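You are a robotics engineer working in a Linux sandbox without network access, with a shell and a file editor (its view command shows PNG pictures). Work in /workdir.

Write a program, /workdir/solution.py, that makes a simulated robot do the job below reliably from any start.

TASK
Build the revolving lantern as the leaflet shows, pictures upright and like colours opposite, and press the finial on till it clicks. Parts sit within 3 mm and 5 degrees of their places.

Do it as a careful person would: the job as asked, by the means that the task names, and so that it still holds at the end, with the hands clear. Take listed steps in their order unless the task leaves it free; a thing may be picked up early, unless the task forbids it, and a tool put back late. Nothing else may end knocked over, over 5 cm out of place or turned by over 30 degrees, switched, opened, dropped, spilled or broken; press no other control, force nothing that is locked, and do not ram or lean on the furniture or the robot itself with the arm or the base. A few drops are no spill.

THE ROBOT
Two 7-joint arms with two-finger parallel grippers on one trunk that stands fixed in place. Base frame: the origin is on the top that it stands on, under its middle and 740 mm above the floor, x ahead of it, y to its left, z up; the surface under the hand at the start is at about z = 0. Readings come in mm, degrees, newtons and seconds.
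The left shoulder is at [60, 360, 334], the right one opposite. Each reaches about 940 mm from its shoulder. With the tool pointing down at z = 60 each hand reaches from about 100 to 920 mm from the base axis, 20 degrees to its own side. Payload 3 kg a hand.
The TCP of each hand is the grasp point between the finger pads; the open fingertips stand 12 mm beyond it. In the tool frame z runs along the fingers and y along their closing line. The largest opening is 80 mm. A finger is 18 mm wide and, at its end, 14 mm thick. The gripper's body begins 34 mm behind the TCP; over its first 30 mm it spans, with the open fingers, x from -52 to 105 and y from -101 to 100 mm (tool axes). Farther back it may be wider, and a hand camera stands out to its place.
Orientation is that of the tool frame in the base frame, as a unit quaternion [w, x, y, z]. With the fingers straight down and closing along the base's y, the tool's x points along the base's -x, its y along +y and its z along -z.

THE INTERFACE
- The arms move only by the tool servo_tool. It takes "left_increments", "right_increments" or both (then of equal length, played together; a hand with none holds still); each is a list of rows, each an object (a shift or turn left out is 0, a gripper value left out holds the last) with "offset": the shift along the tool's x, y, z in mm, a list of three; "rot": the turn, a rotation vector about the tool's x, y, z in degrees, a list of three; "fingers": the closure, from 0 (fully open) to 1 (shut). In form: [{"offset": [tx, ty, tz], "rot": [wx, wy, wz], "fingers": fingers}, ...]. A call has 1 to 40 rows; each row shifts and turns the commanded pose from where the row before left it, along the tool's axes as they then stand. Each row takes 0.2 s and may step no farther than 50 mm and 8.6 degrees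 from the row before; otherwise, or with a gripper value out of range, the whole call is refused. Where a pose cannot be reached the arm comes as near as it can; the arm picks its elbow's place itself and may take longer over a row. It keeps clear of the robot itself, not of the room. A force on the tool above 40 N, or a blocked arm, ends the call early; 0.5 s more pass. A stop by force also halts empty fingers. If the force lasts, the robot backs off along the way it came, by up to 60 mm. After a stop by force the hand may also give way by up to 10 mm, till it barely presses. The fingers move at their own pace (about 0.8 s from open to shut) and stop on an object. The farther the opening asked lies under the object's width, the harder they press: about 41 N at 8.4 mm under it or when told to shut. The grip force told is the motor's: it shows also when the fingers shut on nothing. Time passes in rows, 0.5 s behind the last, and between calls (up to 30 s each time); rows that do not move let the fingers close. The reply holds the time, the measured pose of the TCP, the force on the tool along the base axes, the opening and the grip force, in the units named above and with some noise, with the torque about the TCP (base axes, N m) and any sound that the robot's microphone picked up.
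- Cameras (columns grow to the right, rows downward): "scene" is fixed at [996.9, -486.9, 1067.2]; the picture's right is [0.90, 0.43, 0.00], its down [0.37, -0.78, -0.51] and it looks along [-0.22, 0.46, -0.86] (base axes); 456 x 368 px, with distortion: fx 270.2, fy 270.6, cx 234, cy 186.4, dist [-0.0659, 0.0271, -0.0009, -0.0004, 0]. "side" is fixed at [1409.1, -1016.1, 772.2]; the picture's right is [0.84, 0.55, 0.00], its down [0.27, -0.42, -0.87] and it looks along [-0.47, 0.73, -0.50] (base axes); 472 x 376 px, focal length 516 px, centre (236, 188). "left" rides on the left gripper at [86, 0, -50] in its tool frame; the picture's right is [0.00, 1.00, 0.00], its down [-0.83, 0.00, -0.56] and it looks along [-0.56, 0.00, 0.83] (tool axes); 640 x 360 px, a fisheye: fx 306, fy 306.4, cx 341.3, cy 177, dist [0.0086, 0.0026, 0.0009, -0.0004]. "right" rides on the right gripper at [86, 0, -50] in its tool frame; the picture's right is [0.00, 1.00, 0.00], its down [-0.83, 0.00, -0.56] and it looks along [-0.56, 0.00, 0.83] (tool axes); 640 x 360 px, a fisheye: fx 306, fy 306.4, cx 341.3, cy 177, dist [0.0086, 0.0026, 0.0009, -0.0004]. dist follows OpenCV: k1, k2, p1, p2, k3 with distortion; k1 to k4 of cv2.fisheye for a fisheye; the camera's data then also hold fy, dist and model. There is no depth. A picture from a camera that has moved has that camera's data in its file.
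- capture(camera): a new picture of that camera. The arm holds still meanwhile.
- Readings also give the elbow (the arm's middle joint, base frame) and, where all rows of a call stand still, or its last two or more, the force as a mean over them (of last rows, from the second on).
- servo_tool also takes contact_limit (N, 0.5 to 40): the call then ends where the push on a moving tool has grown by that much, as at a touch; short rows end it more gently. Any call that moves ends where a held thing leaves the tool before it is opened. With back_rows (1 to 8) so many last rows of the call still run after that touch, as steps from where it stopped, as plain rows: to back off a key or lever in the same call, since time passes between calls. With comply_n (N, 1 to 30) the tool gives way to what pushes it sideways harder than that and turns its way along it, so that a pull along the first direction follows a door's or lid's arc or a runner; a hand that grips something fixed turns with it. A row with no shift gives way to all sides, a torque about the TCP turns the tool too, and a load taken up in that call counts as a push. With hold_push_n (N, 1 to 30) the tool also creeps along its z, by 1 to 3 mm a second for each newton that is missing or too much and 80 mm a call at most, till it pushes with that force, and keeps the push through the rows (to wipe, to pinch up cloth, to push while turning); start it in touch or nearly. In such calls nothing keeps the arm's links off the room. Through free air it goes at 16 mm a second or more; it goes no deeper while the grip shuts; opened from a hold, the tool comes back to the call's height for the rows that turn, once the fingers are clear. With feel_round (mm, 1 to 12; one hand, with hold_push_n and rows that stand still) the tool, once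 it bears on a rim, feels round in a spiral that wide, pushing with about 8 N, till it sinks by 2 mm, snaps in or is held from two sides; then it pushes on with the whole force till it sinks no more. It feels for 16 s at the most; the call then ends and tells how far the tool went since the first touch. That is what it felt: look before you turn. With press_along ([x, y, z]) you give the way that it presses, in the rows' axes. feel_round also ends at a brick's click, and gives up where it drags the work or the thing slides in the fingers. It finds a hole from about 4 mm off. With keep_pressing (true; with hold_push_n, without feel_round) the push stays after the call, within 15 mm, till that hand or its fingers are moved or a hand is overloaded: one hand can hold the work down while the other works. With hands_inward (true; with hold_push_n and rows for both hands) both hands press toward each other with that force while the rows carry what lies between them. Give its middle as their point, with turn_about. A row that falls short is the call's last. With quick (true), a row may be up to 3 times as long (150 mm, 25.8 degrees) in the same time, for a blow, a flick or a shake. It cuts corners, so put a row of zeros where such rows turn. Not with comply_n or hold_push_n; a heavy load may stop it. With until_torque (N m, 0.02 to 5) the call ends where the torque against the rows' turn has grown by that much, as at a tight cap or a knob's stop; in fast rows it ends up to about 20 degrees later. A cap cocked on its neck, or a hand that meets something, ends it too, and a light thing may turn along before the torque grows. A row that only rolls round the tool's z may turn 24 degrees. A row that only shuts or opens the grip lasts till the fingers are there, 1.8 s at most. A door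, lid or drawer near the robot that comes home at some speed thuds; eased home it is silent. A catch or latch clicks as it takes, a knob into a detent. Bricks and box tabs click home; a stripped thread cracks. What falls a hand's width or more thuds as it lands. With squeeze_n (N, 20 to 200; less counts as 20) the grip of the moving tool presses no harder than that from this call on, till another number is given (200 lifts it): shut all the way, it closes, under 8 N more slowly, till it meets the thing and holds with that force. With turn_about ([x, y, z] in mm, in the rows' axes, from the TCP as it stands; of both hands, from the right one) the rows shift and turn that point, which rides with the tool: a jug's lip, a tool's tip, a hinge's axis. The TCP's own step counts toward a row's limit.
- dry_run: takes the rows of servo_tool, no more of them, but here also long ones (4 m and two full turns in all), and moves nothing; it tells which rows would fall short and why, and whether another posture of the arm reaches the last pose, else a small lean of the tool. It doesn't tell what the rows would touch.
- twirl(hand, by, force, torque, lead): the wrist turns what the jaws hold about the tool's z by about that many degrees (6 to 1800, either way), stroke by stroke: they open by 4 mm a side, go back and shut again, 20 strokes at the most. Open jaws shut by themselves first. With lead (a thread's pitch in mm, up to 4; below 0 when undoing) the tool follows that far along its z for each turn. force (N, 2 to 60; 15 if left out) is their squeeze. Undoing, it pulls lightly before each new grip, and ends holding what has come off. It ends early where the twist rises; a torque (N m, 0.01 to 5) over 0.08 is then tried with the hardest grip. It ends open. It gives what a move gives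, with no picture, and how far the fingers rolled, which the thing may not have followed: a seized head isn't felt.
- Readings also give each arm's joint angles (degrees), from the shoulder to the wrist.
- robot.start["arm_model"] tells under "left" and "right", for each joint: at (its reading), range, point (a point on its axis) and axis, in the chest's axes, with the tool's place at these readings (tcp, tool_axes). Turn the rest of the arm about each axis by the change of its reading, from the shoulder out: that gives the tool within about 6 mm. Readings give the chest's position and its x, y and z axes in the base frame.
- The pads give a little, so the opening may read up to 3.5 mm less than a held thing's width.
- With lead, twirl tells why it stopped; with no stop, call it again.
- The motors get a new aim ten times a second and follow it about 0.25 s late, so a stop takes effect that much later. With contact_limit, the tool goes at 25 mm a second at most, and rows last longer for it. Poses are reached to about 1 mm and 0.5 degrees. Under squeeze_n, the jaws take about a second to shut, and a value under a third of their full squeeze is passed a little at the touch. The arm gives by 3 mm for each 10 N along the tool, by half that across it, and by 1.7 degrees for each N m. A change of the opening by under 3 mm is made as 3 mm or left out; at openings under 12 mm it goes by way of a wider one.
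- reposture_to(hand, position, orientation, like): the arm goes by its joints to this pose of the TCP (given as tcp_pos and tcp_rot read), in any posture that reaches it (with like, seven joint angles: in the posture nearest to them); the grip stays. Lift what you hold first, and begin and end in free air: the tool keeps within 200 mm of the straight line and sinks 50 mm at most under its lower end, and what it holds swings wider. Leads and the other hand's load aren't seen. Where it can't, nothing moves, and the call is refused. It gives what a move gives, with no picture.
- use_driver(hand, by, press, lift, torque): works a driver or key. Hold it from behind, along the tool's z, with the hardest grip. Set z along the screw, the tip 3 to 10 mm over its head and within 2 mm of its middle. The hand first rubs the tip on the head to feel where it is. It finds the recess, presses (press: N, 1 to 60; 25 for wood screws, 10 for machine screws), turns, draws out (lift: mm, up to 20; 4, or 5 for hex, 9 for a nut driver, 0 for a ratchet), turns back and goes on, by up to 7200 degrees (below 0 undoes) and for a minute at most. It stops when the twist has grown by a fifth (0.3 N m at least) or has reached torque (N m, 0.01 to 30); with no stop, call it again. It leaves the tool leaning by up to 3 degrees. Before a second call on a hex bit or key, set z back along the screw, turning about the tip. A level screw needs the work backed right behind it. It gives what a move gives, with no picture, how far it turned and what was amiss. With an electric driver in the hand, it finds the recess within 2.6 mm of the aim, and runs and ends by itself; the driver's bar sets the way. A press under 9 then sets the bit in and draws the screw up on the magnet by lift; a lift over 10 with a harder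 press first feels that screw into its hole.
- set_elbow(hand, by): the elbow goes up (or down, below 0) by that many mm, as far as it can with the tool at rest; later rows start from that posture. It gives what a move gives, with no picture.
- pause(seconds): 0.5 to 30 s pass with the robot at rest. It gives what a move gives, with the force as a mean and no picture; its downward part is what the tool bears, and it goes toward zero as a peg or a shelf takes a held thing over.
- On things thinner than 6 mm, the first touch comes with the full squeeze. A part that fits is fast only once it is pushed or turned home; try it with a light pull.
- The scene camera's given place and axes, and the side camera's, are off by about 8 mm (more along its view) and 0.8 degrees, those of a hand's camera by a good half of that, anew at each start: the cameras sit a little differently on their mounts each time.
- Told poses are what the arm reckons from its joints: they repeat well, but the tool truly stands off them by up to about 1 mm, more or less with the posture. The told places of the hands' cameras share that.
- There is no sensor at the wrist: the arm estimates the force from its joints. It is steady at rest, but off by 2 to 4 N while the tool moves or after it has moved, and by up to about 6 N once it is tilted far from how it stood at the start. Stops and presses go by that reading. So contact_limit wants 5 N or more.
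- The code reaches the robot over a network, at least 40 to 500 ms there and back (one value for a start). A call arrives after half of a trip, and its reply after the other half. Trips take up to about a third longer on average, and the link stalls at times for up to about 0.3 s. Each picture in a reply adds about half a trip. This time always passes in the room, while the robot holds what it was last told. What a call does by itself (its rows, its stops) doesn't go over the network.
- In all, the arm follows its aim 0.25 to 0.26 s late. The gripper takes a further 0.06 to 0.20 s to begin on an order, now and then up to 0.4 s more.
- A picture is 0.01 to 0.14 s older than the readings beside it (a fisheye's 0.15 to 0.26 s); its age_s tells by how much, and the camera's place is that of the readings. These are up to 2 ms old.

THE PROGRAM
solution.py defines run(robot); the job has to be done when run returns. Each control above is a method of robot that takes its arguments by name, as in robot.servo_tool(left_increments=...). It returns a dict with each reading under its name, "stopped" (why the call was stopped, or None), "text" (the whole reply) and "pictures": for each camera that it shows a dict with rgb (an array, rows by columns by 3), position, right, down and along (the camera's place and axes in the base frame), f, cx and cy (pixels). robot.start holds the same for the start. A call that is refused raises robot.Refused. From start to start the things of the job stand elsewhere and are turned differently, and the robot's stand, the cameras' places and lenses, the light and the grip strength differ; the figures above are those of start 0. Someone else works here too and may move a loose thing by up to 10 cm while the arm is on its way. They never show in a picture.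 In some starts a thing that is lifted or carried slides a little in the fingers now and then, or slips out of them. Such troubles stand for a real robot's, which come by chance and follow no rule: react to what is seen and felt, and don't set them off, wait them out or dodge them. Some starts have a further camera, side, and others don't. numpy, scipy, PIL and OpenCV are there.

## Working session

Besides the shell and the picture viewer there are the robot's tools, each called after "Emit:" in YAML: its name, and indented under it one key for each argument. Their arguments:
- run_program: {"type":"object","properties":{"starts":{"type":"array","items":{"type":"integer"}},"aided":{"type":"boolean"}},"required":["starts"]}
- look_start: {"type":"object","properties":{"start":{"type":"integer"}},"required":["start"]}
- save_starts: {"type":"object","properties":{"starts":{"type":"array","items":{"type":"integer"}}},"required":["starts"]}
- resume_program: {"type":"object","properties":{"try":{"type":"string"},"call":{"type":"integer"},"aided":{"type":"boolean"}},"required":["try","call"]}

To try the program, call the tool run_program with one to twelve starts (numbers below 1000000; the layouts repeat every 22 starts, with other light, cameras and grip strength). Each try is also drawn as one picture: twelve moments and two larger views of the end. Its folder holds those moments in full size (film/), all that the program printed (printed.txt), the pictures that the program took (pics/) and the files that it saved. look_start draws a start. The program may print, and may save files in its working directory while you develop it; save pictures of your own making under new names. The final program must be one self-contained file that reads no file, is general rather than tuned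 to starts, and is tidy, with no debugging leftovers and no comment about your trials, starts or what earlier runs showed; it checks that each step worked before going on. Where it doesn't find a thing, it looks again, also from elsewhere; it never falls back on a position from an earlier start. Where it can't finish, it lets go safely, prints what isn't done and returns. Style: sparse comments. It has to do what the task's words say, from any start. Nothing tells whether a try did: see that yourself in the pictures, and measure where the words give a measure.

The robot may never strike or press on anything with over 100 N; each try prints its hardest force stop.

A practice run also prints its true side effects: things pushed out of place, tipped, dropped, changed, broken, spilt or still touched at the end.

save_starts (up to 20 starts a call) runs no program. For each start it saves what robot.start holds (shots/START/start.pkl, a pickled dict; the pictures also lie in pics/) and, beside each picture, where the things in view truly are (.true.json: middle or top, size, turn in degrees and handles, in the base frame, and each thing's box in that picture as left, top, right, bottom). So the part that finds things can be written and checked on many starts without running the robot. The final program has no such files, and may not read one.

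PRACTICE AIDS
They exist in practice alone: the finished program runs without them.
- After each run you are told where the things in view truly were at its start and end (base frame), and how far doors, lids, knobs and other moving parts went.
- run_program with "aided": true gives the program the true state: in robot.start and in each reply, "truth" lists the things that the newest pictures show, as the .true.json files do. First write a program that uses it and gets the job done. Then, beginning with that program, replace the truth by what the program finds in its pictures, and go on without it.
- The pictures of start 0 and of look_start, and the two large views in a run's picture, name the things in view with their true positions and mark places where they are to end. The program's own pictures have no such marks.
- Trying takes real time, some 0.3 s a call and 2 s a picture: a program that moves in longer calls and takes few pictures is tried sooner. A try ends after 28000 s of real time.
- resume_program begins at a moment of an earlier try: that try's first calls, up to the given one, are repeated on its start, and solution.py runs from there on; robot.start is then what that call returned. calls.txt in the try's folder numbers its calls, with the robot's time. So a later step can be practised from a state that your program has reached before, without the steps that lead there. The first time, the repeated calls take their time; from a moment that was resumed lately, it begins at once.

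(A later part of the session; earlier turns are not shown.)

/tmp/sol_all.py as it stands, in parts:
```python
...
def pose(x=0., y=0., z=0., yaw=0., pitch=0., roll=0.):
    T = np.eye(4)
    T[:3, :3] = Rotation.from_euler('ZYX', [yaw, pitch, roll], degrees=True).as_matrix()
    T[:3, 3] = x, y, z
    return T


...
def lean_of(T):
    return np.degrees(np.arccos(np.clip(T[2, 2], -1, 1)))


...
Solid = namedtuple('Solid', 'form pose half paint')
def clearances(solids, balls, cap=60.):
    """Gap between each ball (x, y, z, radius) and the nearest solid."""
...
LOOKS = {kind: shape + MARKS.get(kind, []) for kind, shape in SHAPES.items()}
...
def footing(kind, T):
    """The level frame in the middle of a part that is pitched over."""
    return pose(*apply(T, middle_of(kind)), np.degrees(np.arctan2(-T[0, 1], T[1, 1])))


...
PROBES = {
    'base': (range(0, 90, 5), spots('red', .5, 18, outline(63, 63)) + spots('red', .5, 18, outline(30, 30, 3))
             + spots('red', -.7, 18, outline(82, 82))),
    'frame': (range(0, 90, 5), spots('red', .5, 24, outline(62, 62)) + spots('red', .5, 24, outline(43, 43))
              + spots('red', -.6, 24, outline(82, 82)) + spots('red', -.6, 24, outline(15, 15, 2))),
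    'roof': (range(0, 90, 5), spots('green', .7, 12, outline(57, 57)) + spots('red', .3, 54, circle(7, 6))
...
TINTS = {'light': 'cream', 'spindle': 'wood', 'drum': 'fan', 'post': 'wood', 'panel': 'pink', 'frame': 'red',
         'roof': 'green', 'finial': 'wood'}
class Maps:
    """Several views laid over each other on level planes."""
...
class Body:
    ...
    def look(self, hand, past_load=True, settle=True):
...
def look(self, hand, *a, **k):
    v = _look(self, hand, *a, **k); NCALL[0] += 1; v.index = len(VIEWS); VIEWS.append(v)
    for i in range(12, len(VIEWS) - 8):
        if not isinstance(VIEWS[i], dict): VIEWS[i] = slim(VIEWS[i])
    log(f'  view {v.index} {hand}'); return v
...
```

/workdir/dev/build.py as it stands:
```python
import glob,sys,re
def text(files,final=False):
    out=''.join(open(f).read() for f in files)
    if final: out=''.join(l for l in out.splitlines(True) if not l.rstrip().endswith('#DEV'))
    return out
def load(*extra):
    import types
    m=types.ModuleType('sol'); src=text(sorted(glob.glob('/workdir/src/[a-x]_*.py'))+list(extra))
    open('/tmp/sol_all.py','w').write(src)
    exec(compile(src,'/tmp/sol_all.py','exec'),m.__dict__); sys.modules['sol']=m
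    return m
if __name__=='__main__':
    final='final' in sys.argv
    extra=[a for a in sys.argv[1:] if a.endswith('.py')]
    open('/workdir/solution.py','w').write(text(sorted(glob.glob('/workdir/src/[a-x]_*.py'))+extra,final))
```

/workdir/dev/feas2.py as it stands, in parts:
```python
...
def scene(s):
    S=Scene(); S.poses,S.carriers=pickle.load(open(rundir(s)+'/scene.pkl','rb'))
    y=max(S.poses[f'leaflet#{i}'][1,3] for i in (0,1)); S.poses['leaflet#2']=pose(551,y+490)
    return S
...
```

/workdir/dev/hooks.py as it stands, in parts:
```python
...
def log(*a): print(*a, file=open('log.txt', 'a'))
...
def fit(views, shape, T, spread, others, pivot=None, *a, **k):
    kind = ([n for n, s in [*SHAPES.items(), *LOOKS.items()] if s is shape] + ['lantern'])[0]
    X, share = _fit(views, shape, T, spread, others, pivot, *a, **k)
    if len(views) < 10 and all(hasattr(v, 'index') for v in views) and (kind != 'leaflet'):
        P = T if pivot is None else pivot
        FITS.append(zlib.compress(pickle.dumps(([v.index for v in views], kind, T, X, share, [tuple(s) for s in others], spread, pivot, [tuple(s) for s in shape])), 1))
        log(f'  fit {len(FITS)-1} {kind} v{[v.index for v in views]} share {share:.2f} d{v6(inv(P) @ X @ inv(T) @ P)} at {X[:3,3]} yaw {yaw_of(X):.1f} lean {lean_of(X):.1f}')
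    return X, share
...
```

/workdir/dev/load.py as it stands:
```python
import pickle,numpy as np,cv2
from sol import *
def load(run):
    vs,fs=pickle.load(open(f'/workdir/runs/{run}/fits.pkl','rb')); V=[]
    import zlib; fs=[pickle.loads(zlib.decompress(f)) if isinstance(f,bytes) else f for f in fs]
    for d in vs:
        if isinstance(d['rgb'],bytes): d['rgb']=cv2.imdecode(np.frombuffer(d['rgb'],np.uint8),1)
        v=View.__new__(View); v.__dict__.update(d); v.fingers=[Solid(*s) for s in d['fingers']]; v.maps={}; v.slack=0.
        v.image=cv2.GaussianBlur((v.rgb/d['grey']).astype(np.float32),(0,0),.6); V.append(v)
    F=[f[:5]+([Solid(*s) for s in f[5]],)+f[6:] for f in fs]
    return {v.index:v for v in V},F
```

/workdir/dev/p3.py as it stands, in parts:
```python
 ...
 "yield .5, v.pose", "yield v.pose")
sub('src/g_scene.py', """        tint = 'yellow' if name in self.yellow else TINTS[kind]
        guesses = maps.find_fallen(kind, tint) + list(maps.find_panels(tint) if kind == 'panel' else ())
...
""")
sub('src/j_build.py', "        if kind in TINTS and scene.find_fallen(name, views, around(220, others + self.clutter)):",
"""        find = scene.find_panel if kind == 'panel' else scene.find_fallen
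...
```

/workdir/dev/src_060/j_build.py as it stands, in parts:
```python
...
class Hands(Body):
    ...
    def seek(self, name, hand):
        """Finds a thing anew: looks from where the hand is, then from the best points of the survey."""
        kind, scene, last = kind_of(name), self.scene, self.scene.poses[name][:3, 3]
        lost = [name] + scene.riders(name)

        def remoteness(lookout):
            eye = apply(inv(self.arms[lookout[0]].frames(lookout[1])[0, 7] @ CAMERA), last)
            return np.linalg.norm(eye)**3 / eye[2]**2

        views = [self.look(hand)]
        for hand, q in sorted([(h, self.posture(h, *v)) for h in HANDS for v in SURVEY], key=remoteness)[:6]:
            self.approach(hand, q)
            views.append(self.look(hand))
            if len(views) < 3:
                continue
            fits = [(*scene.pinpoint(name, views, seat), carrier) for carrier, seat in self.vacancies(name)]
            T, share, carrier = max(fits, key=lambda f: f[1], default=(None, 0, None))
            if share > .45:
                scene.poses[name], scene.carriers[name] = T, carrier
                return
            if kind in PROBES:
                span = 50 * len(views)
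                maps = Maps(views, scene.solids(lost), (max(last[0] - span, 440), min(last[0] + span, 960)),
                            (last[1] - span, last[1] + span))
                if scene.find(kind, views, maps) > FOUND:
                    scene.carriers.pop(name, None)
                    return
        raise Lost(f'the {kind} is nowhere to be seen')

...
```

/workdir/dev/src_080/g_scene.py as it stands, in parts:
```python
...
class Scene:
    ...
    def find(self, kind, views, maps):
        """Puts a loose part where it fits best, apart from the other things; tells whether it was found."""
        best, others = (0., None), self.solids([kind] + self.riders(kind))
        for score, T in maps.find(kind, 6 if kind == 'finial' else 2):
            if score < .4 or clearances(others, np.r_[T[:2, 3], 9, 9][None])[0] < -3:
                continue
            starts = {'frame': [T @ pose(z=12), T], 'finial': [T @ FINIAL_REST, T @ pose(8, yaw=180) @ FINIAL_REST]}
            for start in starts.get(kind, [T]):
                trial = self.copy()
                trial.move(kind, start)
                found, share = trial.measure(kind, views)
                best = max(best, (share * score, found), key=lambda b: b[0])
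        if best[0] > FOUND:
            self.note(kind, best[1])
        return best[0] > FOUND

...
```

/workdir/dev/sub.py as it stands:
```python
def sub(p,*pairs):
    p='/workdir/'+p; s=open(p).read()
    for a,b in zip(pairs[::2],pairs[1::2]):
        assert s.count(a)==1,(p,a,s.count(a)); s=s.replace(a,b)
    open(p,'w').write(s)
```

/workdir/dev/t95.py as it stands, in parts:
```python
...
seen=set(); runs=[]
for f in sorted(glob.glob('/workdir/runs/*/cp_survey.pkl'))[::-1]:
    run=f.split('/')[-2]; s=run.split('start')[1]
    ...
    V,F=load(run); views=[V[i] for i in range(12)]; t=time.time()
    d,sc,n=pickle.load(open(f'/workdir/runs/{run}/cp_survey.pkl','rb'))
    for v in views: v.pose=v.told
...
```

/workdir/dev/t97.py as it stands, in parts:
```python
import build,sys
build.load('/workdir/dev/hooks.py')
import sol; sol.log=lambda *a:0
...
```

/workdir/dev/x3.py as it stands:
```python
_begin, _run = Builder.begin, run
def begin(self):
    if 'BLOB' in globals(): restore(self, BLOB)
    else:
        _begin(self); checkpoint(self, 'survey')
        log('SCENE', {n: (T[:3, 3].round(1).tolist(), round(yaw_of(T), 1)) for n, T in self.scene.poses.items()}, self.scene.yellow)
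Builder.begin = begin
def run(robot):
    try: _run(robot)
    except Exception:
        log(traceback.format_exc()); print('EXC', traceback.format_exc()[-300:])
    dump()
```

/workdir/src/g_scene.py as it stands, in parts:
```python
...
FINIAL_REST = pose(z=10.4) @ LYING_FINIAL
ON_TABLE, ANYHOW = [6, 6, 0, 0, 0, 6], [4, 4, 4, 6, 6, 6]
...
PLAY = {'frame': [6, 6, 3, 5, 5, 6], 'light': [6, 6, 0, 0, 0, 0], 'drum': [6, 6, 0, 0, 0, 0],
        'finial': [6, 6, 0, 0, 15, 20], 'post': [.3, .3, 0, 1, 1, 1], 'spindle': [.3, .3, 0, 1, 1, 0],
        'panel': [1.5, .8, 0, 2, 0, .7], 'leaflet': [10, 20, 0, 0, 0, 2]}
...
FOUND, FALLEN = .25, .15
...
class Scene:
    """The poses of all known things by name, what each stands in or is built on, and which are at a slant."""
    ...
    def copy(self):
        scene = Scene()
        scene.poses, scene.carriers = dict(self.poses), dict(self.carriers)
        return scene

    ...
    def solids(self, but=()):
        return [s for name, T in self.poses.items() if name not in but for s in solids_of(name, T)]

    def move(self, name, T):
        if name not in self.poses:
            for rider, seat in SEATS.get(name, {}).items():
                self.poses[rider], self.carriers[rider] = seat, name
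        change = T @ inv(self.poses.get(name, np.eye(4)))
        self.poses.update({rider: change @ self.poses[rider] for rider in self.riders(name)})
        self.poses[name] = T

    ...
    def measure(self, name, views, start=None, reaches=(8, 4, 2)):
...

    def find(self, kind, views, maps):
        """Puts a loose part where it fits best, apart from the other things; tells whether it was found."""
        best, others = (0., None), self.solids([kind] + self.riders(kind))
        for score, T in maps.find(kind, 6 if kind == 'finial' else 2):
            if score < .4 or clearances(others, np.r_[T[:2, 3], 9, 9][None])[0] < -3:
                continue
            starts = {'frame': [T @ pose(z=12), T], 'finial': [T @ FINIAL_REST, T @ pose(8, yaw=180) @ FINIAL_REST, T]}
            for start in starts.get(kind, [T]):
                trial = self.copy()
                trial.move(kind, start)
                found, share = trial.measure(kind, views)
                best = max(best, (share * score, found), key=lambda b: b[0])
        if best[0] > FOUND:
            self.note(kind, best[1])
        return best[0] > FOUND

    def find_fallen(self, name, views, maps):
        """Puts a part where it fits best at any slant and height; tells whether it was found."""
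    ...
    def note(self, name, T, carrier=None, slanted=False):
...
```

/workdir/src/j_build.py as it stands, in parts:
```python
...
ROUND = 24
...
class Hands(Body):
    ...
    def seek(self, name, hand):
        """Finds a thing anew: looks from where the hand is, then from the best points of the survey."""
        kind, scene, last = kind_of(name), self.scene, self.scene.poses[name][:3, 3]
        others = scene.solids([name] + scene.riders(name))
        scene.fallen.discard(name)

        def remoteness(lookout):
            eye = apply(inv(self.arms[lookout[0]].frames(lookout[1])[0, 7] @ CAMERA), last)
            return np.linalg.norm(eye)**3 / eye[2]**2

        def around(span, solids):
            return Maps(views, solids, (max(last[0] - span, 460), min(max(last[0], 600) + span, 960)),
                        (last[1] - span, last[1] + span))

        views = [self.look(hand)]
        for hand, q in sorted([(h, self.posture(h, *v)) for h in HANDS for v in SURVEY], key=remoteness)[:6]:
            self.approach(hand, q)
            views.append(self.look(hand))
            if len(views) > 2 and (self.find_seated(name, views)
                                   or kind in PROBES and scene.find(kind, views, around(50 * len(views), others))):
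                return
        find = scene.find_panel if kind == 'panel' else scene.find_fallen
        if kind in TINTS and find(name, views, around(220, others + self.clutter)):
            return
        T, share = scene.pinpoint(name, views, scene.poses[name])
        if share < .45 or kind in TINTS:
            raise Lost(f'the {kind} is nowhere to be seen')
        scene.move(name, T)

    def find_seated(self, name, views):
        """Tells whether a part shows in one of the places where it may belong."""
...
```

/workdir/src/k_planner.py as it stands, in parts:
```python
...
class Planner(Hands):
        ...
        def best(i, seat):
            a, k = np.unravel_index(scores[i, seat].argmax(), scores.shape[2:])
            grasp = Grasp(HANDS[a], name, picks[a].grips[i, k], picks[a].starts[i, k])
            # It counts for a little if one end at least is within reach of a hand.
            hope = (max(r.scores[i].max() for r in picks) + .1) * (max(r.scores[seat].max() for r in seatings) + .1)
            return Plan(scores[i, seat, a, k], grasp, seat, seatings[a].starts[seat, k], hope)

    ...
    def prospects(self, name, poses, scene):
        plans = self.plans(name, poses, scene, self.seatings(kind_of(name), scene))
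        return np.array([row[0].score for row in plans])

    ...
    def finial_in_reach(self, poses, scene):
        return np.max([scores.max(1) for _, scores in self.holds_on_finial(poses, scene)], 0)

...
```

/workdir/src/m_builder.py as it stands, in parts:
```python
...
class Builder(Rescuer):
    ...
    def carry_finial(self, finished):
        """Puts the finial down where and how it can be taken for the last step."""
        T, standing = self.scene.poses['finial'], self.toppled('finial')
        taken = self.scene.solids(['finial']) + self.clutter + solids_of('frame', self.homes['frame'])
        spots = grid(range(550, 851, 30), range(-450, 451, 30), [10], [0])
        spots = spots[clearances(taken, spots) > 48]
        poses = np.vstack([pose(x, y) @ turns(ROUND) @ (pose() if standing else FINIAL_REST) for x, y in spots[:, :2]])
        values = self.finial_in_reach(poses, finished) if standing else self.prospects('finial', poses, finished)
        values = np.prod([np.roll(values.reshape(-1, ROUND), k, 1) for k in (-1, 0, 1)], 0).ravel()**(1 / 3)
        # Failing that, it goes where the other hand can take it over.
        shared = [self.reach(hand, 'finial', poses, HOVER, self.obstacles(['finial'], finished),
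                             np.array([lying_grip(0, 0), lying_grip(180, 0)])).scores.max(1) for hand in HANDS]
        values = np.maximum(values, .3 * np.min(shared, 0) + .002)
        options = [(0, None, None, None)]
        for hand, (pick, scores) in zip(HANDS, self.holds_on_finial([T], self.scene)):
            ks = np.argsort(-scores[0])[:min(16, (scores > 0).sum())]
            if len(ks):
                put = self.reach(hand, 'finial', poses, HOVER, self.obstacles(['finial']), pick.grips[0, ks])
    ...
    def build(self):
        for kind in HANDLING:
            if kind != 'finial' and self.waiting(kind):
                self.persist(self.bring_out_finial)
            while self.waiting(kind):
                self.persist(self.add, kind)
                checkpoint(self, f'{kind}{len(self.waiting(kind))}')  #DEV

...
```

```bash
cd /workdir; cat > /tmp/e1.py <<'E'
from sub import sub
sub('src/m_builder.py', '''        values = self.finial_in_reach(poses, finished) if standing else self.prospects('finial', poses, finished)
        values = np.prod([np.roll(values.reshape(-1, ROUND), k, 1) for k in (-1, 0, 1)], 0).ravel()**(1 / 3)
''', '''        if standing:
            values = np.repeat(self.finial_in_reach(poses[::ROUND], finished), ROUND)
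        else:
            values = self.prospects('finial', poses, finished).reshape(len(spots), ROUND)
            values = np.prod([np.roll(values, k, 1) for k in (-1, 0, 1)], 0).ravel()**(1 / 3)
''')
E
PYTHONPATH=dev python /tmp/e1.py; cd dev; cat > t98.py <<'E'
# finial find over logged surveys: old starts against the new
import build,sys,glob,pickle,os
build.load('/workdir/dev/hooks.py')
import sol; sol.log=lambda *a:0
from load import *
runs=[d.split('/')[-2] for d in sorted(glob.glob('/workdir/runs/0[5-8]*/cp_survey.pkl')) if os.path.exists(d.replace('cp_survey','fits'))]
for run in runs[int(sys.argv[1])::2]:
    try: V,F=load(run)
    except Exception as e: continue
    if not all(i in V for i in range(12)): continue
    d,sc,_=pickle.load(open(f'/workdir/runs/{run}/cp_survey.pkl','rb'))
    s=Scene(); s.__dict__.update(sc); T0=s.poses.pop('finial'); views=[V[i] for i in range(12)]
    maps=Maps(views,s.solids(),y_range=(-680,640)); out=[]
    others=s.solids()
    for score,T in maps.find('finial',6):
        if score<.4 or clearances(others,np.r_[T[:2,3],9,9][None])[0]<-3: continue
        r=[]
        for st in (T@FINIAL_REST,T@pose(8,yaw=180)@FINIAL_REST,T):
            t=s.copy(); t.move('finial',st); X,sh=t.measure('finial',views); r.append(round(sh*score,2))
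        out.append((int(np.linalg.norm(T[:2,3]-T0[:2,3])),r))
    print(run,out,flush=True)
E
(timeout 550 python t98.py 0 > /tmp/a0.txt 2>&1 & timeout 550 python t98.py 1 > /tmp/a1.txt 2>&1; wait); cat /tmp/a0.txt /tmp/a1.txt | sed 's/np.float64//g' | cut -c1-200
```

```text
059_start75 [(6, [0.83, 0.39, 0.62]), (124, [0.27, 0.27, 0.33]), (183, [0.26, 0.29, 0.33]), (811, [0.24, 0.18, 0.19]), (174, [0.15, 0.15, 0.18]), (256, [0.14, 0.15, 0.19])]
059_start89 [(6, [0.75, 0.4, 0.55]), (346, [0.27, 0.28, 0.32]), (745, [0.21, 0.18, 0.22]), (352, [0.16, 0.16, 0.19]), (379, [0.16, 0.16, 0.19]), (336, [0.15, 0.16, 0.2])]
059_start91 [(6, [0.75, 0.42, 0.54]), (581, [0.19, 0.15, 0.15]), (137, [0.17, 0.16, 0.22]), (132, [0.15, 0.17, 0.2]), (178, [0.17, 0.17, 0.22]), (153, [0.17, 0.17, 0.21])]
060_start114 [(6, [0.75, 0.38, 0.61]), (690, [0.21, 0.16, 0.23]), (226, [0.16, 0.15, 0.19]), (226, [0.17, 0.16, 0.21]), (237, [0.14, 0.13, 0.18]), (620, [0.15, 0.14, 0.19])]
060_start116 [(5, [0.72, 0.35, 0.51]), (534, [0.22, 0.18, 0.21]), (348, [0.26, 0.35, 0.29]), (365, [0.25, 0.31, 0.34]), (832, [0.13, 0.06, 0.12]), (448, [0.16, 0.15, 0.14])]
060_start118 [(6, [0.73, 0.36, 0.55]), (623, [0.2, 0.16, 0.17]), (321, [0.26, 0.3, 0.3]), (196, [0.15, 0.15, 0.18]), (276, [0.28, 0.25, 0.32]), (435, [0.14, 0.17, 0.2])]
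060_start121 [(6, [0.7, 0.38, 0.51]), (437, [0.17, 0.16, 0.2]), (427, [0.23, 0.26, 0.29]), (366, [0.15, 0.18, 0.19]), (455, [0.21, 0.27, 0.29]), (400, [0.16, 0.16, 0.19])]
061_start18 [(6, [0.66, 0.39, 0.47]), (410, [0.19, 0.15, 0.19]), (474, [0.21, 0.17, 0.19]), (87, [0.14, 0.15, 0.17]), (216, [0.15, 0.15, 0.2]), (282, [0.15, 0.15, 0.18])]
061_start3 [(5, [0.62, 0.34, 0.5]), (131, [0.14, 0.13, 0.16]), (147, [0.13, 0.14, 0.16]), (639, [0.15, 0.14, 0.17]), (411, [0.13, 0.1, 0.15]), (142, [0.16, 0.16, 0.17])]
061_start9 [(5, [0.72, 0.38, 0.56]), (125, [0.25, 0.3, 0.31]), (184, [0.24, 0.3, 0.33]), (244, [0.15, 0.17, 0.18]), (130, [0.16, 0.17, 0.2]), (760, [0.19, 0.17, 0.18])]
062_start122 [(5, [0.74, 0.36, 0.5]), (867, [0.03, 0.01, 0.03]), (557, [0.2, 0.16, 0.21]), (68, [0.15, 0.15, 0.18]), (165, [0.15, 0.15, 0.18]), (99, [0.16, 0.16, 0.18])]
062_start124 [(6, [0.66, 0.33, 0.54]), (684, [0.16, 0.16, 0.11]), (762, [0.19, 0.17, 0.21]), (327, [0.24, 0.28, 0.29]), (336, [0.15, 0.14, 0.17]), (245, [0.23, 0.25, 0.3])]
062_start127 [(7, [0.67, 0.34, 0.46]), (265, [0.25, 0.32, 0.31]), (277, [0.25, 0.29, 0.3]), (203, [0.15, 0.16, 0.18]), (153, [0.16, 0.16, 0.19]), (117, [0.14, 0.14, 0.18])]
062_start129 [(4, [0.77, 0.45, 0.63]), (296, [0.3, 0.23, 0.31]), (207, [0.25, 0.3, 0.36]), (662, [0.19, 0.17, 0.17]), (121, [0.15, 0.15, 0.2]), (166, [0.14, 0.11, 0.16])]
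063_start131 [(6, [0.73, 0.39, 0.65]), (455, [0.17, 0.16, 0.15]), (502, [0.05, 0.09, 0.1]), (673, [0.2, 0.19, 0.19]), (67, [0.13, 0.14, 0.19]), (264, [0.24, 0.26, 0.31])]
063_start133 [(6, [0.73, 0.39, 0.48]), (346, [0.31, 0.37, 0.32]), (354, [0.16, 0.16, 0.19]), (336, [0.14, 0.17, 0.21]), (380, [0.15, 0.15, 0.18]), (336, [0.16, 0.15, 0.19])]
063_start135 [(7, [0.62, 0.34, 0.5]), (583, [0.18, 0.15, 0.16]), (180, [0.12, 0.12, 0.17]), (132, [0.12, 0.14, 0.17]), (140, [0.14, 0.13, 0.17]), (214, [0.13, 0.11, 0.16])]
063_start137 [(6, [0.69, 0.44, 0.59]), (204, [0.16, 0.16, 0.19]), (170, [0.16, 0.16, 0.18]), (119, [0.16, 0.16, 0.19]), (239, [0.15, 0.16, 0.17]), (133, [0.16, 0.16, 0.18])]
074_start1 [(4, [0.74, 0.4, 0.53]), (346, [0.28, 0.32, 0.32]), (371, [0.16, 0.14, 0.2]), (751, [0.22, 0.17, 0.21]), (353, [0.16, 0.15, 0.2]), (396, [0.17, 0.15, 0.18])]
074_start3 [(6, [0.62, 0.36, 0.5]), (132, [0.15, 0.14, 0.19]), (150, [0.16, 0.15, 0.17]), (146, [0.14, 0.14, 0.18]), (344, [0.14, 0.11, 0.15]), (393, [0.11, 0.15, 0.16])]
074_start5 [(6, [0.68, 0.42, 0.64]), (648, [0.21, 0.16, 0.18]), (563, [0.18, 0.16, 0.18]), (107, [0.16, 0.15, 0.19]), (129, [0.14, 0.16, 0.17]), (112, [0.16, 0.16, 0.18])]
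074_start8 [(5, [0.71, 0.34, 0.56]), (322, [0.22, 0.28, 0.29]), (277, [0.25, 0.24, 0.34]), (219, [0.14, 0.14, 0.16]), (196, [0.15, 0.13, 0.17]), (197, [0.15, 0.14, 0.16])]
080_start138 [(6, [0.64, 0.33, 0.58]), (535, [0.2, 0.15, 0.19]), (135, [0.15, 0.15, 0.18]), (348, [0.21, 0.24, 0.28]), (171, [0.13, 0.14, 0.17]), (104, [0.14, 0.13, 0.16])]
080_start142 [(6, [0.78, 0.37, 0.59]), (885, [0.21, 0.17, 0.15]), (208, [0.31, 0.33, 0.33]), (326, [0.15, 0.14, 0.21]), (317, [0.19, 0.15, 0.2]), (203, [0.17, 0.18, 0.21])]
080_start144 [(6, [0.74, 0.4, 0.51]), (864, [0.08, 0.07, 0.01]), (552, [0.19, 0.21, 0.19]), (503, [0.19, 0.17, 0.17]), (73, [0.16, 0.16, 0.18]), (165, [0.15, 0.17, 0.2])]
080_start146 [(6, [0.68, 0.4, 0.59]), (686, [0.06, 0.16, 0.12]), (324, [0.36, 0.35, 0.29]), (220, [0.27, 0.33, 0.31]), (244, [0.27, 0.3, 0.35]), (343, [0.12, 0.14, 0.16])]
059_start86 [(6, [0.81, 0.34, 0.6]), (653, [0.31, 0.28, 0.33]), (539, [0.27, 0.33, 0.31]), (550, [0.22, 0.25, 0.32]), (133, [0.13, 0.14, 0.16]), (182, [0.15, 0.14, 0.18])]
059_start90 [(5, [0.62, 0.33, 0.45]), (248, [0.29, 0.32, 0.33]), (805, [0.2, 0.16, 0.21]), (213, [0.29, 0.34, 0.29]), (260, [0.14, 0.15, 0.17]), (754, [0.19, 0.16, 0.18])]
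060_start103 [(6, [0.75, 0.4, 0.63]), (712, [0.23, 0.17, 0.16]), (321, [0.29, 0.29, 0.3]), (404, [0.14, 0.16, 0.16]), (198, [0.15, 0.17, 0.2]), (236, [0.15, 0.15, 0.18])]
060_start115 [(5, [0.73, 0.43, 0.6]), (131, [0.13, 0.14, 0.18]), (650, [0.2, 0.17, 0.17]), (115, [0.14, 0.14, 0.18]), (179, [0.14, 0.15, 0.18]), (560, [0.18, 0.16, 0.19])]
060_start117 [(7, [0.67, 0.39, 0.48]), (700, [0.16, 0.13, 0.2]), (648, [0.18, 0.19, 0.19]), (256, [0.11, 0.15, 0.14]), (231, [0.1, 0.12, 0.12]), (199, [0.16, 0.15, 0.18])]
060_start119 [(6, [0.7, 0.33, 0.54]), (182, [0.22, 0.27, 0.3]), (124, [0.26, 0.28, 0.29]), (249, [0.16, 0.15, 0.18]), (752, [0.16, 0.15, 0.14]), (177, [0.17, 0.15, 0.2])]
061_start13 [(6, [0.7, 0.36, 0.52]), (366, [0.15, 0.13, 0.18]), (1086, [0.18, 0.15, 0.18]), (189, [0.28, 0.28, 0.33]), (550, [0.15, 0.16, 0.18]), (443, [0.14, 0.15, 0.18])]
061_start2 [(5, [0.74, 0.37, 0.53]), (247, [0.27, 0.32, 0.34]), (516, [0.17, 0.15, 0.15]), (163, [0.14, 0.16, 0.18]), (263, [0.18, 0.17, 0.2]), (334, [0.16, 0.15, 0.19])]
061_start7 [(6, [0.61, 0.36, 0.5]), (699, [0.14, 0.11, 0.16]), (653, [0.22, 0.16, 0.18]), (256, [0.08, 0.13, 0.11]), (229, [0.1, 0.12, 0.13]), (196, [0.16, 0.16, 0.19])]
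062_start120 [(6, [0.76, 0.36, 0.57]), (210, [0.3, 0.32, 0.34]), (94, [0.24, 0.28, 0.3]), (152, [0.22, 0.25, 0.28]), (379, [0.17, 0.16, 0.19]), (442, [0.15, 0.16, 0.18])]
062_start123 [(6, [0.79, 0.37, 0.55]), (304, [0.17, 0.15, 0.18]), (440, [0.16, 0.16, 0.2]), (548, [0.17, 0.17, 0.2]), (187, [0.29, 0.28, 0.34]), (635, [0.15, 0.15, 0.18])]
062_start126 [(5, [0.72, 0.4, 0.59]), (147, [0.24, 0.28, 0.37]), (859, [0.2, 0.21, 0.18]), (299, [0.14, 0.15, 0.18]), (189, [0.15, 0.15, 0.19]), (342, [0.13, 0.13, 0.17])]
062_start128 [(6, [0.66, 0.35, 0.48]), (480, [0.2, 0.14, 0.19]), (96, [0.16, 0.16, 0.19]), (233, [0.15, 0.16, 0.18]), (286, [0.14, 0.15, 0.19]), (143, [0.17, 0.16, 0.2])]
063_start130 [(6, [0.8, 0.37, 0.6]), (654, [0.29, 0.3, 0.33]), (540, [0.26, 0.25, 0.3]), (553, [0.2, 0.24, 0.32]), (177, [0.14, 0.13, 0.17]), (392, [0.19, 0.2, 0.2])]
063_start132 [(7, [0.76, 0.34, 0.51]), (808, [0.21, 0.18, 0.18]), (248, [0.15, 0.14, 0.17]), (294, [0.16, 0.15, 0.16]), (95, [0.13, 0.14, 0.18]), (54, [0.14, 0.15, 0.18])]
063_start134 [(6, [0.71, 0.33, 0.58]), (513, [0.13, 0.12, 0.17]), (812, [0.23, 0.17, 0.18]), (247, [0.25, 0.29, 0.32]), (267, [0.16, 0.16, 0.19]), (413, [0.15, 0.13, 0.18])]
063_start136 [(5, [0.75, 0.37, 0.53]), (236, [0.15, 0.16, 0.19]), (227, [0.14, 0.15, 0.18]), (268, [0.14, 0.14, 0.17]), (242, [0.14, 0.14, 0.18]), (222, [0.14, 0.16, 0.18])]
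074_start0 [(7, [0.79, 0.35, 0.51]), (109, [0.14, 0.14, 0.18]), (244, [0.14, 0.15, 0.18]), (313, [0.15, 0.15, 0.18]), (804, [0.18, 0.19, 0.18]), (70, [0.14, 0.13, 0.18])]
074_start10 [(6, [0.8, 0.36, 0.62]), (208, [0.3, 0.3, 0.35]), (188, [0.15, 0.16, 0.2]), (96, [0.21, 0.27, 0.32]), (328, [0.15, 0.17, 0.2]), (238, [0.16, 0.14, 0.18])]
074_start4 [(5, [0.67, 0.39, 0.47]), (691, [0.17, 0.14, 0.19]), (591, [0.16, 0.15, 0.2]), (242, [0.13, 0.13, 0.16]), (224, [0.15, 0.13, 0.14]), (230, [0.14, 0.14, 0.18])]
074_start6 [(6, [0.78, 0.38, 0.55]), (535, [0.21, 0.17, 0.18]), (347, [0.24, 0.28, 0.31]), (365, [0.21, 0.3, 0.32]), (89, [0.15, 0.15, 0.2]), (484, [0.18, 0.16, 0.18])]
077_start138 [(4, [0.51, 0.31, 0.37]), (347, [0.27, 0.34, 0.29]), (365, [0.29, 0.34, 0.32]), (174, [0.15, 0.14, 0.18]), (139, [0.15, 0.14, 0.17]), (212, [0.15, 0.14, 0.17])]
080_start141 [(6, [0.81, 0.38, 0.58]), (184, [0.23, 0.24, 0.34]), (124, [0.25, 0.28, 0.33]), (253, [0.13, 0.16, 0.17]), (120, [0.16, 0.15, 0.2]), (84, [0.13, 0.16, 0.18])]
080_start143 [(5, [0.68, 0.37, 0.52]), (451, [0.25, 0.27, 0.31]), (367, [0.13, 0.14, 0.17]), (756, [0.16, 0.13, 0.18]), (426, [0.23, 0.25, 0.29]), (368, [0.14, 0.14, 0.19])]
080_start145 [(6, [0.76, 0.36, 0.57]), (365, [0.13, 0.12, 0.17]), (189, [0.26, 0.28, 0.32]), (545, [0.15, 0.14, 0.18]), (582, [0.14, 0.14, 0.17]), (447, [0.13, 0.14, 0.18])]
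080_start147 [(6, [0.75, 0.37, 0.63]), (321, [0.29, 0.28, 0.35]), (612, [0.18, 0.13, 0.18]), (233, [0.14, 0.13, 0.17]), (186, [0.15, 0.15, 0.18]), (132, [0.13, 0.14, 0.18])]
```

```bash
cd /workdir/dev; cat > t99.py <<'E'
import build,sys,glob,pickle,os,re
build.load('/workdir/dev/hooks.py')
import sol; sol.log=lambda *a:0
from load import *
for d in sorted(glob.glob('/workdir/runs/0[5-8]*/log.txt')):
    run=d.split('/')[-2]
    hits={}
    for l in open(d):
        m=re.match(r'  fit (\d+) finial v\[([\d, ]+)\]',l)
        if m and 2<len(m[2].split(','))<8: hits.setdefault(m[2],int(m[1]))
    if not hits: continue
    try: V,F=load(run)
    except Exception: continue
    for idx,k in list(hits.items())[:4]:
        if k>=len(F) or F[k][1]!='finial': continue
        views=[V[int(i)] for i in idx.split(',')]; c=F[k][2][:3,3]; others=F[k][5]
        maps=Maps(views,others,(max(c[0]-300,460),min(max(c[0],600)+300,960)),(c[1]-300,c[1]+300)); out=[]
        for score,T in maps.find('finial',4):
            if score<.4 or clearances(others,np.r_[T[:2,3],9,9][None])[0]<-3: continue
            out.append((T[:2,3].astype(int).tolist(),[round(float(score*fit(views,LOOKS['finial'],st,PLAY['finial'],others,footing('finial',st),(8,4,2))[1]),2) for st in (T@FINIAL_REST,T@pose(8,yaw=180)@FINIAL_REST,T)]))
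        print(run,idx,out,flush=True)
E
timeout 550 python t99.py 2>&1 | cut -c1-220
```

```text
059_start75 13, 14, 15 [([867, -182], [0.79, 0.48, 0.65]), ([953, 103], [0.16, 0.17, 0.18]), ([953, -482], [0.19, 0.14, 0.23]), ([803, -268], [0.27, 0.31, 0.39])]
059_start86 53, 54, 55 [([851, 137], [0.81, 0.3, 0.61]), ([953, -150], [0.15, 0.13, 0.23]), ([953, 429], [0.17, 0.13, 0.24]), ([953, 227], [0.11, 0.11, 0.17])]
060_start115 13, 14, 15 [([818, -37], [0.68, 0.43, 0.53]), ([952, -319], [0.2, 0.16, 0.24]), ([952, -267], [0.1, 0.11, 0.16]), ([952, 24], [0.16, 0.13, 0.21])]
060_start119 13, 14, 15 [([866, -183], [0.62, 0.39, 0.58]), ([952, 104], [0.13, 0.14, 0.17]), ([952, -481], [0.15, 0.11, 0.16]), ([800, -271], [0.3, 0.28, 0.36])]
061_start3 162, 163, 164 [([750, -295], [0.17, 0.36, 0.24]), ([810, -295], [0.24, 0.34, 0.25]), ([782, -341], [0.22, 0.06, 0.17])]
061_start3 162, 163, 164, 165 [([750, -295], [0.27, 0.27, 0.27]), ([810, -295], [0.25, 0.29, 0.3]), ([782, -341], [0.23, 0.18, 0.18])]
061_start3 162, 163, 164, 165, 166 [([750, -295], [0.29, 0.33, 0.31]), ([812, -295], [0.26, 0.32, 0.3]), ([782, -343], [0.17, 0.17, 0.22])]
061_start3 173, 174, 175 [([810, -295], [0.25, 0.23, 0.32]), ([748, -291], [0.25, 0.25, 0.25]), ([778, -345], [0.23, 0.17, 0.17]), ([942, -343], [0.11, 0.07, 0.11])]
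061_start9 13, 14, 15 [([866, -175], [0.74, 0.38, 0.66]), ([952, 112], [0.18, 0.15, 0.19]), ([952, -231], [0.13, 0.14, 0.17]), ([952, -467], [0.19, 0.15, 0.21])]
062_start120 13, 14, 15 [([880, -242], [0.8, 0.38, 0.66]), ([952, 41], [0.15, 0.13, 0.19]), ([952, -540], [0.21, 0.17, 0.24]), ([952, -426], [0.11, 0.09, 0.14])]
062_start129 91, 92, 93 [([953, 50], [0.18, 0.18, 0.23]), ([819, -95], [0.65, 0.32, 0.51]), ([751, -301], [0.32, 0.37, 0.28]), ([953, -233], [0.15, 0.15, 0.2])]
063_start130 57, 58, 59 [([860, 132], [0.78, 0.35, 0.57]), ([952, -151], [0.12, 0.1, 0.19]), ([952, 428], [0.2, 0.11, 0.23]), ([952, 234], [0.08, 0.08, 0.16])]
063_start130 60, 61, 62 [([824, 143], [0.77, 0.37, 0.69]), ([952, -142], [0.17, 0.15, 0.25]), ([952, 443], [0.17, 0.15, 0.23]), ([952, 237], [0.11, 0.11, 0.17])]
063_start131 22, 23, 24 [([866, 17], [0.7, 0.37, 0.68]), ([952, 319], [0.15, 0.11, 0.18]), ([952, -266], [0.19, 0.17, 0.23]), ([952, -68], [0.11, 0.07, 0.12])]
063_start131 25, 26, 27 [([845, 62], [0.73, 0.42, 0.65]), ([953, 362], [0.1, 0.11, 0.16]), ([953, -217], [0.17, 0.12, 0.18]), ([953, -95], [0.09, 0.12, 0.13])]
063_start132 13, 14, 15 [([871, -209], [0.79, 0.28, 0.67]), ([953, 76], [0.12, 0.06, 0.15]), ([953, -509], [0.18, 0.13, 0.21]), ([809, -297], [0.34, 0.34, 0.37])]
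063_start135 143, 144, 145 [([812, -130], [0.78, 0.31, 0.61]), ([810, -296], [0.24, 0.3, 0.38]), ([750, -296], [0.27, 0.25, 0.32]), ([782, -346], [0.19, 0.12, 0.18])]
063_start137 13, 14, 15 [([816, -33], [0.67, 0.36, 0.63]), ([952, 114], [0.15, 0.18, 0.18]), ([952, -267], [0.14, 0.12, 0.16])]
074_start0 13, 14, 15 [([870, -209], [0.76, 0.34, 0.72]), ([952, 76], [0.11, 0.1, 0.16]), ([952, -509], [0.22, 0.14, 0.2]), ([810, -295], [0.37, 0.38, 0.33])]
074_start10 13, 14, 15 [([876, -246], [0.81, 0.4, 0.63]), ([952, 37], [0.15, 0.14, 0.21]), ([952, -542], [0.25, 0.21, 0.27]), ([760, -398], [0.44, 0.46, 0.23])]
074_start5 13, 14, 15 [([953, -328], [0.22, 0.18, 0.27]), ([817, -38], [0.66, 0.44, 0.59]), ([953, 257], [0.2, 0.13, 0.21]), ([953, -282], [0.13, 0.11, 0.18])]
074_start5 25, 26, 27 [([840, 11], [0.76, 0.3, 0.53]), ([952, -166], [0.27, 0.22, 0.27]), ([952, 413], [0.22, 0.17, 0.25]), ([952, 129], [0.2, 0.13, 0.2])]
074_start6 13, 14, 15 [([789, -13], [0.72, 0.28, 0.61]), ([953, 284], [0.23, 0.18, 0.28]), ([953, -301], [0.21, 0.14, 0.23]), ([749, -243], [0.22, 0.27, 0.27])]
074_start6 17, 18, 19, 20 [([952, 75], [0.18, 0.16, 0.25]), ([952, -422], [0.12, 0.09, 0.15]), ([952, -230], [0.12, 0.09, 0.15]), ([952, -66], [0.14, 0.13, 0.19])]
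074_start6 18, 19, 20 [([952, -105], [0.19, 0.18, 0.23]), ([952, 478], [0.24, 0.16, 0.21]), ([952, 194], [0.2, 0.17, 0.21]), ([952, 88], [0.14, 0.2, 0.19])]
080_start138 13, 14, 15 [([879, 29], [0.7, 0.3, 0.54]), ([953, 307], [0.22, 0.16, 0.23]), ([953, -266], [0.17, 0.1, 0.17]), ([953, 227], [0.17, 0.11, 0.17])]
080_start138 28, 29, 30 [([808, -239], [0.41, 0.47, 0.17]), ([750, -239], [0.43, 0.37, 0.21]), ([952, 346], [0.2, 0.18, 0.24]), ([952, -239], [0.16, 0.09, 0.15])]
080_start138 32, 33, 34 [([952, 331], [0.23, 0.17, 0.23]), ([952, -252], [0.13, 0.11, 0.18]), ([760, 31], [0.34, 0.37, 0.68]), ([812, -242], [0.24, 0.25, 0.28])]
080_start141 17, 18, 19 [([868, -183], [0.79, 0.4, 0.73]), ([952, 98], [0.15, 0.15, 0.21]), ([952, -481], [0.19, 0.13, 0.22]), ([952, -233], [0.08, 0.08, 0.13])]
080_start142 13, 14, 15 [([879, -249], [0.8, 0.37, 0.69]), ([953, 34], [0.14, 0.11, 0.21]), ([953, -549], [0.25, 0.23, 0.32]), ([749, -295], [0.27, 0.32, 0.3])]
```

```bash
cd /workdir/dev; cat > t99.py <<'E'
import build,sys,glob,pickle,os,re
build.load('/workdir/dev/hooks.py')
import sol; sol.log=lambda *a:0
from load import *
if sys.argv[1]=='f':
    V,F=load('080_start138')
    for idx,k in (((28,29,30),403),((32,33,34),411)):
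        d,sc,_=pickle.load(open('/workdir/runs/080_start138/cp_light0.pkl','rb'))
        s=Scene(); s.__dict__.update(sc); views=[V[i] for i in idx]; c=(799,91)
        maps=Maps(views,s.solids(['finial'])+[Solid(*x) for x in d['clutter']],(max(c[0]-220,460),min(max(c[0],600)+220,960)),(c[1]-220,c[1]+220))
        print(s.find_fallen('finial',views,maps),s.poses['finial'][:3,3],lean_of(s.poses['finial']),s.dbg)
    sys.exit()
for d in sorted(glob.glob('/workdir/runs/0[5-8]*/log.txt')):
    run=d.split('/')[-2]
    hits={}
    for l in open(d):
        m=re.match(r'  fit (\d+) (light|drum|roof|frame) v\[([\d, ]+)\]',l)
        if m and 2<len(m[3].split(','))<8: hits.setdefault(m[3],int(m[1]))
    if not hits: continue
    try: V,F=load(run)
    except Exception: continue
    for idx,k in list(hits.items())[:3]:
        if k>=len(F) or F[k][1] not in PROBES: continue
        kind=F[k][1]
        views=[V[int(i)] for i in idx.split(',')]; c=F[k][2][:3,3]; others=F[k][5]
        maps=Maps(views,others,(max(c[0]-300,460),min(max(c[0],600)+300,960)),(c[1]-300,c[1]+300)); out=[]
        for score,T in maps.find(kind,2):
            if score<.4 or clearances(others,np.r_[T[:2,3],9,9][None])[0]<-3: continue
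            out.append((T[:2,3].astype(int).tolist(),[round(float(score*fit(views,LOOKS[kind],st,PLAY.get(kind,ON_TABLE),others,st,(8,4,2))[1]),2) for st in ([T@pose(z=12),T] if kind=='frame' else [T])]))
        print(run,kind,idx,out,flush=True)
E
(python t99.py f > /tmp/a0.txt 2>&1 & timeout 500 python t99.py a > /tmp/a1.txt 2>&1; wait); cat /tmp/a0.txt /tmp/a1.txt | cut -c1-220
```

```text
True [763.09  38.62  -0.76] 10.525134732089276 [(np.float64(0.28), 0.55, 764, 40, 7), (np.float64(0.34), 0.69, 762, 41, 8), (np.float64(0.39), 0.82, 763, 40, 10), (np.float64(0.51), 0.88, 764, 40, 9)]
True [758.88  25.3   -1.24] 3.656235885572354 [(np.float64(0.25), 0.48, 759, 25, 4), (np.float64(0.26), 0.53, 759, 28, 4), (np.float64(0.31), 0.63, 762, 27, 9), (np.float64(0.49), 0.85, 759, 26, 9)]
056_start1 frame 127, 128, 129, 130, 131, 132, 133 [([827, -406], [0.68, 0.69])]
056_start11 light 13, 14, 15 [([880, 142], [0.89])]
056_start11 frame 105, 106, 107, 108, 109, 110, 111 []
056_start15 frame 119, 120, 121, 122, 123, 124, 125 [([730, -255], [0.59, 0.39])]
056_start9 light 13, 14, 15 []
056_start9 frame 108, 109, 110, 111, 112, 113, 114 []
057_start2 drum 29, 30, 31, 32, 33, 34, 35 [([870, 46], [0.83])]
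058_start12 light 13, 14, 15, 16, 17, 18, 19 [([855, 214], [0.79])]
058_start20 drum 29, 30, 31, 32, 33, 34, 35 [([842, 93], [0.87])]
058_start4 light 13, 14, 15, 16, 17, 18, 19 []
058_start6 light 13, 14, 15, 16, 17, 18, 19 [([799, -28], [0.62])]
059_start75 light 25, 26, 27 []
059_start86 light 13, 14, 15 [([842, -13], [0.88])]
059_start86 frame 141, 142, 143 []
059_start86 roof 154, 155, 156 [([754, -184], [0.7])]
059_start89 frame 121, 122, 123 []
060_start103 light 15, 16, 17 [([828, 72], [0.82])]
060_start117 light 15, 16, 17 [([851, 161], [0.9])]
060_start117 light 27, 28, 29 [([852, 162], [0.9])]
060_start117 drum 59, 60, 61 [([764, -361], [0.06])]
060_start119 light 25, 26, 27 []
060_start121 light 15, 16, 17 [([886, 159], [0.8])]
061_start18 light 13, 14, 15 [([864, 265], [0.71])]
061_start3 frame 126, 127, 128 []
061_start3 roof 140, 141, 142 []
061_start3 roof 140, 141, 142, 143 []
061_start7 light 15, 16, 17 [([850, 163], [0.91])]
061_start7 drum 46, 47, 48 [([871, -86], [0.83])]
061_start7 drum 51, 52, 53 [([800, -391], [0.07])]
061_start9 light 25, 26, 27 []
062_start122 roof 126, 127, 128 [([776, -165], [0.78])]
062_start123 light 13, 14, 15 []
062_start124 light 15, 16, 17 [([844, 33], [0.78])]
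062_start124 frame 149, 150, 151 []
062_start128 light 13, 14, 15 [([866, 265], [0.89])]
062_start129 light 13, 14, 15 [([908, 125], [0.83])]
063_start130 light 13, 14, 15 [([839, -10], [0.85])]
063_start130 drum 44, 45, 46 [([859, 38], [0.81])]
063_start131 drum 49, 50, 51 []
063_start133 drum 32, 33, 34 [([839, 242], [0.92])]
063_start134 drum 34, 35, 36 [([811, -13], [0.76])]
077_start138 light 30, 31, 32 []
077_start138 light 30, 31, 32, 33 []
077_start138 light 30, 31, 32, 33, 34 []
080_start141 light 29, 30, 31 []
080_start143 light 15, 16, 17 [([880, 144], [0.84])]
080_start145 light 13, 14, 15 []
080_start146 light 15, 16, 17 [([844, 33], [0.76])]
```

```bash
cd /workdir; cat > /tmp/e1.py <<'E'
from sub import sub
sub('src/g_scene.py', """T @ pose(8, yaw=180) @ FINIAL_REST, T]}""", """T @ pose(8, yaw=180) @ FINIAL_REST]}""",
"""    def find(self, kind, views, maps):""", """    def find(self, kind, views, maps, least=FOUND):""",
"""        if best[0] > FOUND:
            self.note(kind, best[1])
        return best[0] > FOUND
""", """        if best[0] > least:
            self.note(kind, best[1])
        return best[0] > least
""")
sub('src/j_build.py', """        views = [self.look(hand)]
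        for hand, q in sorted(""", """        # What may have toppled has to fit well to pass as upright.
        views, least = [self.look(hand)], 2 * FOUND if kind in TINTS else FOUND
        for hand, q in sorted(""",
"""            if len(views) > 2 and (self.find_seated(name, views)
                                   or kind in PROBES and scene.find(kind, views, around(50 * len(views), others))):
                return
""", """            if len(views) < 3:
                continue
            if self.find_seated(name, views):
                return
            if kind in PROBES and scene.find(kind, views, around(50 * len(views), others), least):
                return
""")
E
PYTHONPATH=dev python /tmp/e1.py; grep -n "^==" runs/080_start138/log.txt; cd dev; python res.py 080_start138 spindle0 x3.py
```

```text
75:== survey call 56 t 86.0
495:== light0 call 137 t 257.8
2062:== spindle0 call 581 t 893.5
2157:== drum0 call 612 t 951.8
2292:== post3 call 664 t 1043.7
2396:== post2 call 702 t 1101.2
2494:== post1 call 734 t 1145.9
2595:== post0 call 769 t 1199.5
2711:== panel3 call 803 t 1262.2
2827:== panel2 call 839 t 1322.8
2944:== panel1 call 876 t 1383.8
3059:== panel0 call 911 t 1445.4
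3158:== frame0 call 947 t 1506.7
3257:== roof0 call 982 t 1563.3
try 080_start138 call 581
```

Emit:
resume_program:
  try: "080_start138"
  call: 581

```text
start 138: the program ran to its end; ended at 1614 s after 463 calls; force stops 0; side effects: none; picture: runs/081_start138/film.png
truly, at the start (base frame, mm): lantern base middle [654.0, 48.0, 11.0], turned 61.0 degrees; lantern light middle [859.0, -20.0, 9.0], turned -86.0 degrees; spindle middle [731.0, 197.0, 47.0], turned 90.0 degrees; paper drum middle [835.0, 261.0, 36.0], turned -163.0 degrees; grooved post middle [731.0, 237.0, 73.0], turned 90.0 degrees; grooved post middle [730.0, 277.0, 73.0], turned 90.0 degrees; grooved post middle [730.0, 317.0, 73.0], turned 90.0 degrees; grooved post middle [730.0, 357.0, 73.0], turned 90.0 degrees; yellow lantern panel middle [849.0, 464.0, 63.0], turned 99.0 degrees; pink lantern panel middle [816.0, 459.0, 63.0], turned 99.0 degrees; yellow lantern panel middle [778.0, 452.0, 63.0], turned 99.0 degrees; pink lantern panel middle [741.0, 446.0, 63.0], turned 99.0 degrees; top frame middle [771.0, -359.0, 14.0], turned 98.0 degrees; lantern roof middle [778.0, -159.0, 31.0], turned 89.0 degrees; finial middle [862.0, 88.0, 9.0], turned -146.0 degrees; xylophone leaflet middle [559.0, 430.0, 133.0], turned -90.0 degrees
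truly, at the end (base frame, mm): lantern base middle [656.0, 48.0, 11.0], turned 61.0 degrees; lantern light middle [657.0, 48.0, 27.0], turned 150.0 degrees; spindle middle [657.0, 48.0, 65.0], turned 100.0 degrees; paper drum middle [657.0, 48.0, 87.0], turned -164.0 degrees; grooved post middle [636.0, 120.0, 73.0], turned 58.0 degrees; grooved post middle [729.0, 68.0, 73.0], turned 61.0 degrees; grooved post middle [584.0, 28.0, 73.0], turned 61.0 degrees; grooved post middle [677.0, -24.0, 73.0], turned 58.0 degrees; yellow lantern panel middle [610.0, 74.0, 73.0], turned 61.0 degrees; pink lantern panel middle [631.0, 2.0, 73.0], turned -29.0 degrees; yellow lantern panel middle [703.0, 22.0, 73.0], turned 61.0 degrees; pink lantern panel middle [683.0, 93.0, 73.0], turned -29.0 degrees; top frame middle [657.0, 48.0, 134.0], turned 61.0 degrees; lantern roof middle [658.0, 48.0, 163.0], turned 151.0 degrees; finial middle [658.0, 48.0, 201.0], turned 3.0 degrees; xylophone leaflet middle [559.0, 430.0, 133.0], turned -90.0 degrees
The lantern is built.
```

```bash
cd /workdir; grep -vE "  fit |view|ROUTE" runs/081_start138/log.txt | grep -E "FINIAL|carry|SALV|INSPECT|OUTLET|press|SHORT finial|CHECK|TROUBLE|RSS" | cut -c1-200 | sed -n '1,6p;20,60p'; python dev/build.py dev/hooks.py dev/x3.py
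```

```text
FINIAL 0.99 0.0
   carry option right 36 0.9508944983289811 0.968081808095306 0.7728933584521925 [760. -30.] -60.00000000000002
   carry option left 11 0.9858767560224148 0.9489614173136025 0.9613306810091883 [820. 150.] -7.016709298534876e-15
   CHECK 0.69 [ 0.07 -0.24  0.84] 0.5076312345727401
FINIAL 0.97 0.98
   CHECK 0.68 [-0.03 -0.08  0.21] 0.2832316728486183
   INSPECT 0.69 [  4.2   0.2  -2.    0.7 -12.8   0.1]
OUTLET left roof 0.49
   SHORT finial 2.862083429675181 [-1.25 -0.2 ]
NOTE press 7.4 False
NOTE press 11.6 False
NOTE press 16.7 False
NOTE press 20.9 False
NOTE press 24.0 True
   CHECK 0.43 [-0.12  0.85  0.24] 0.05346774881112776
RSS 233 cpu 118
```

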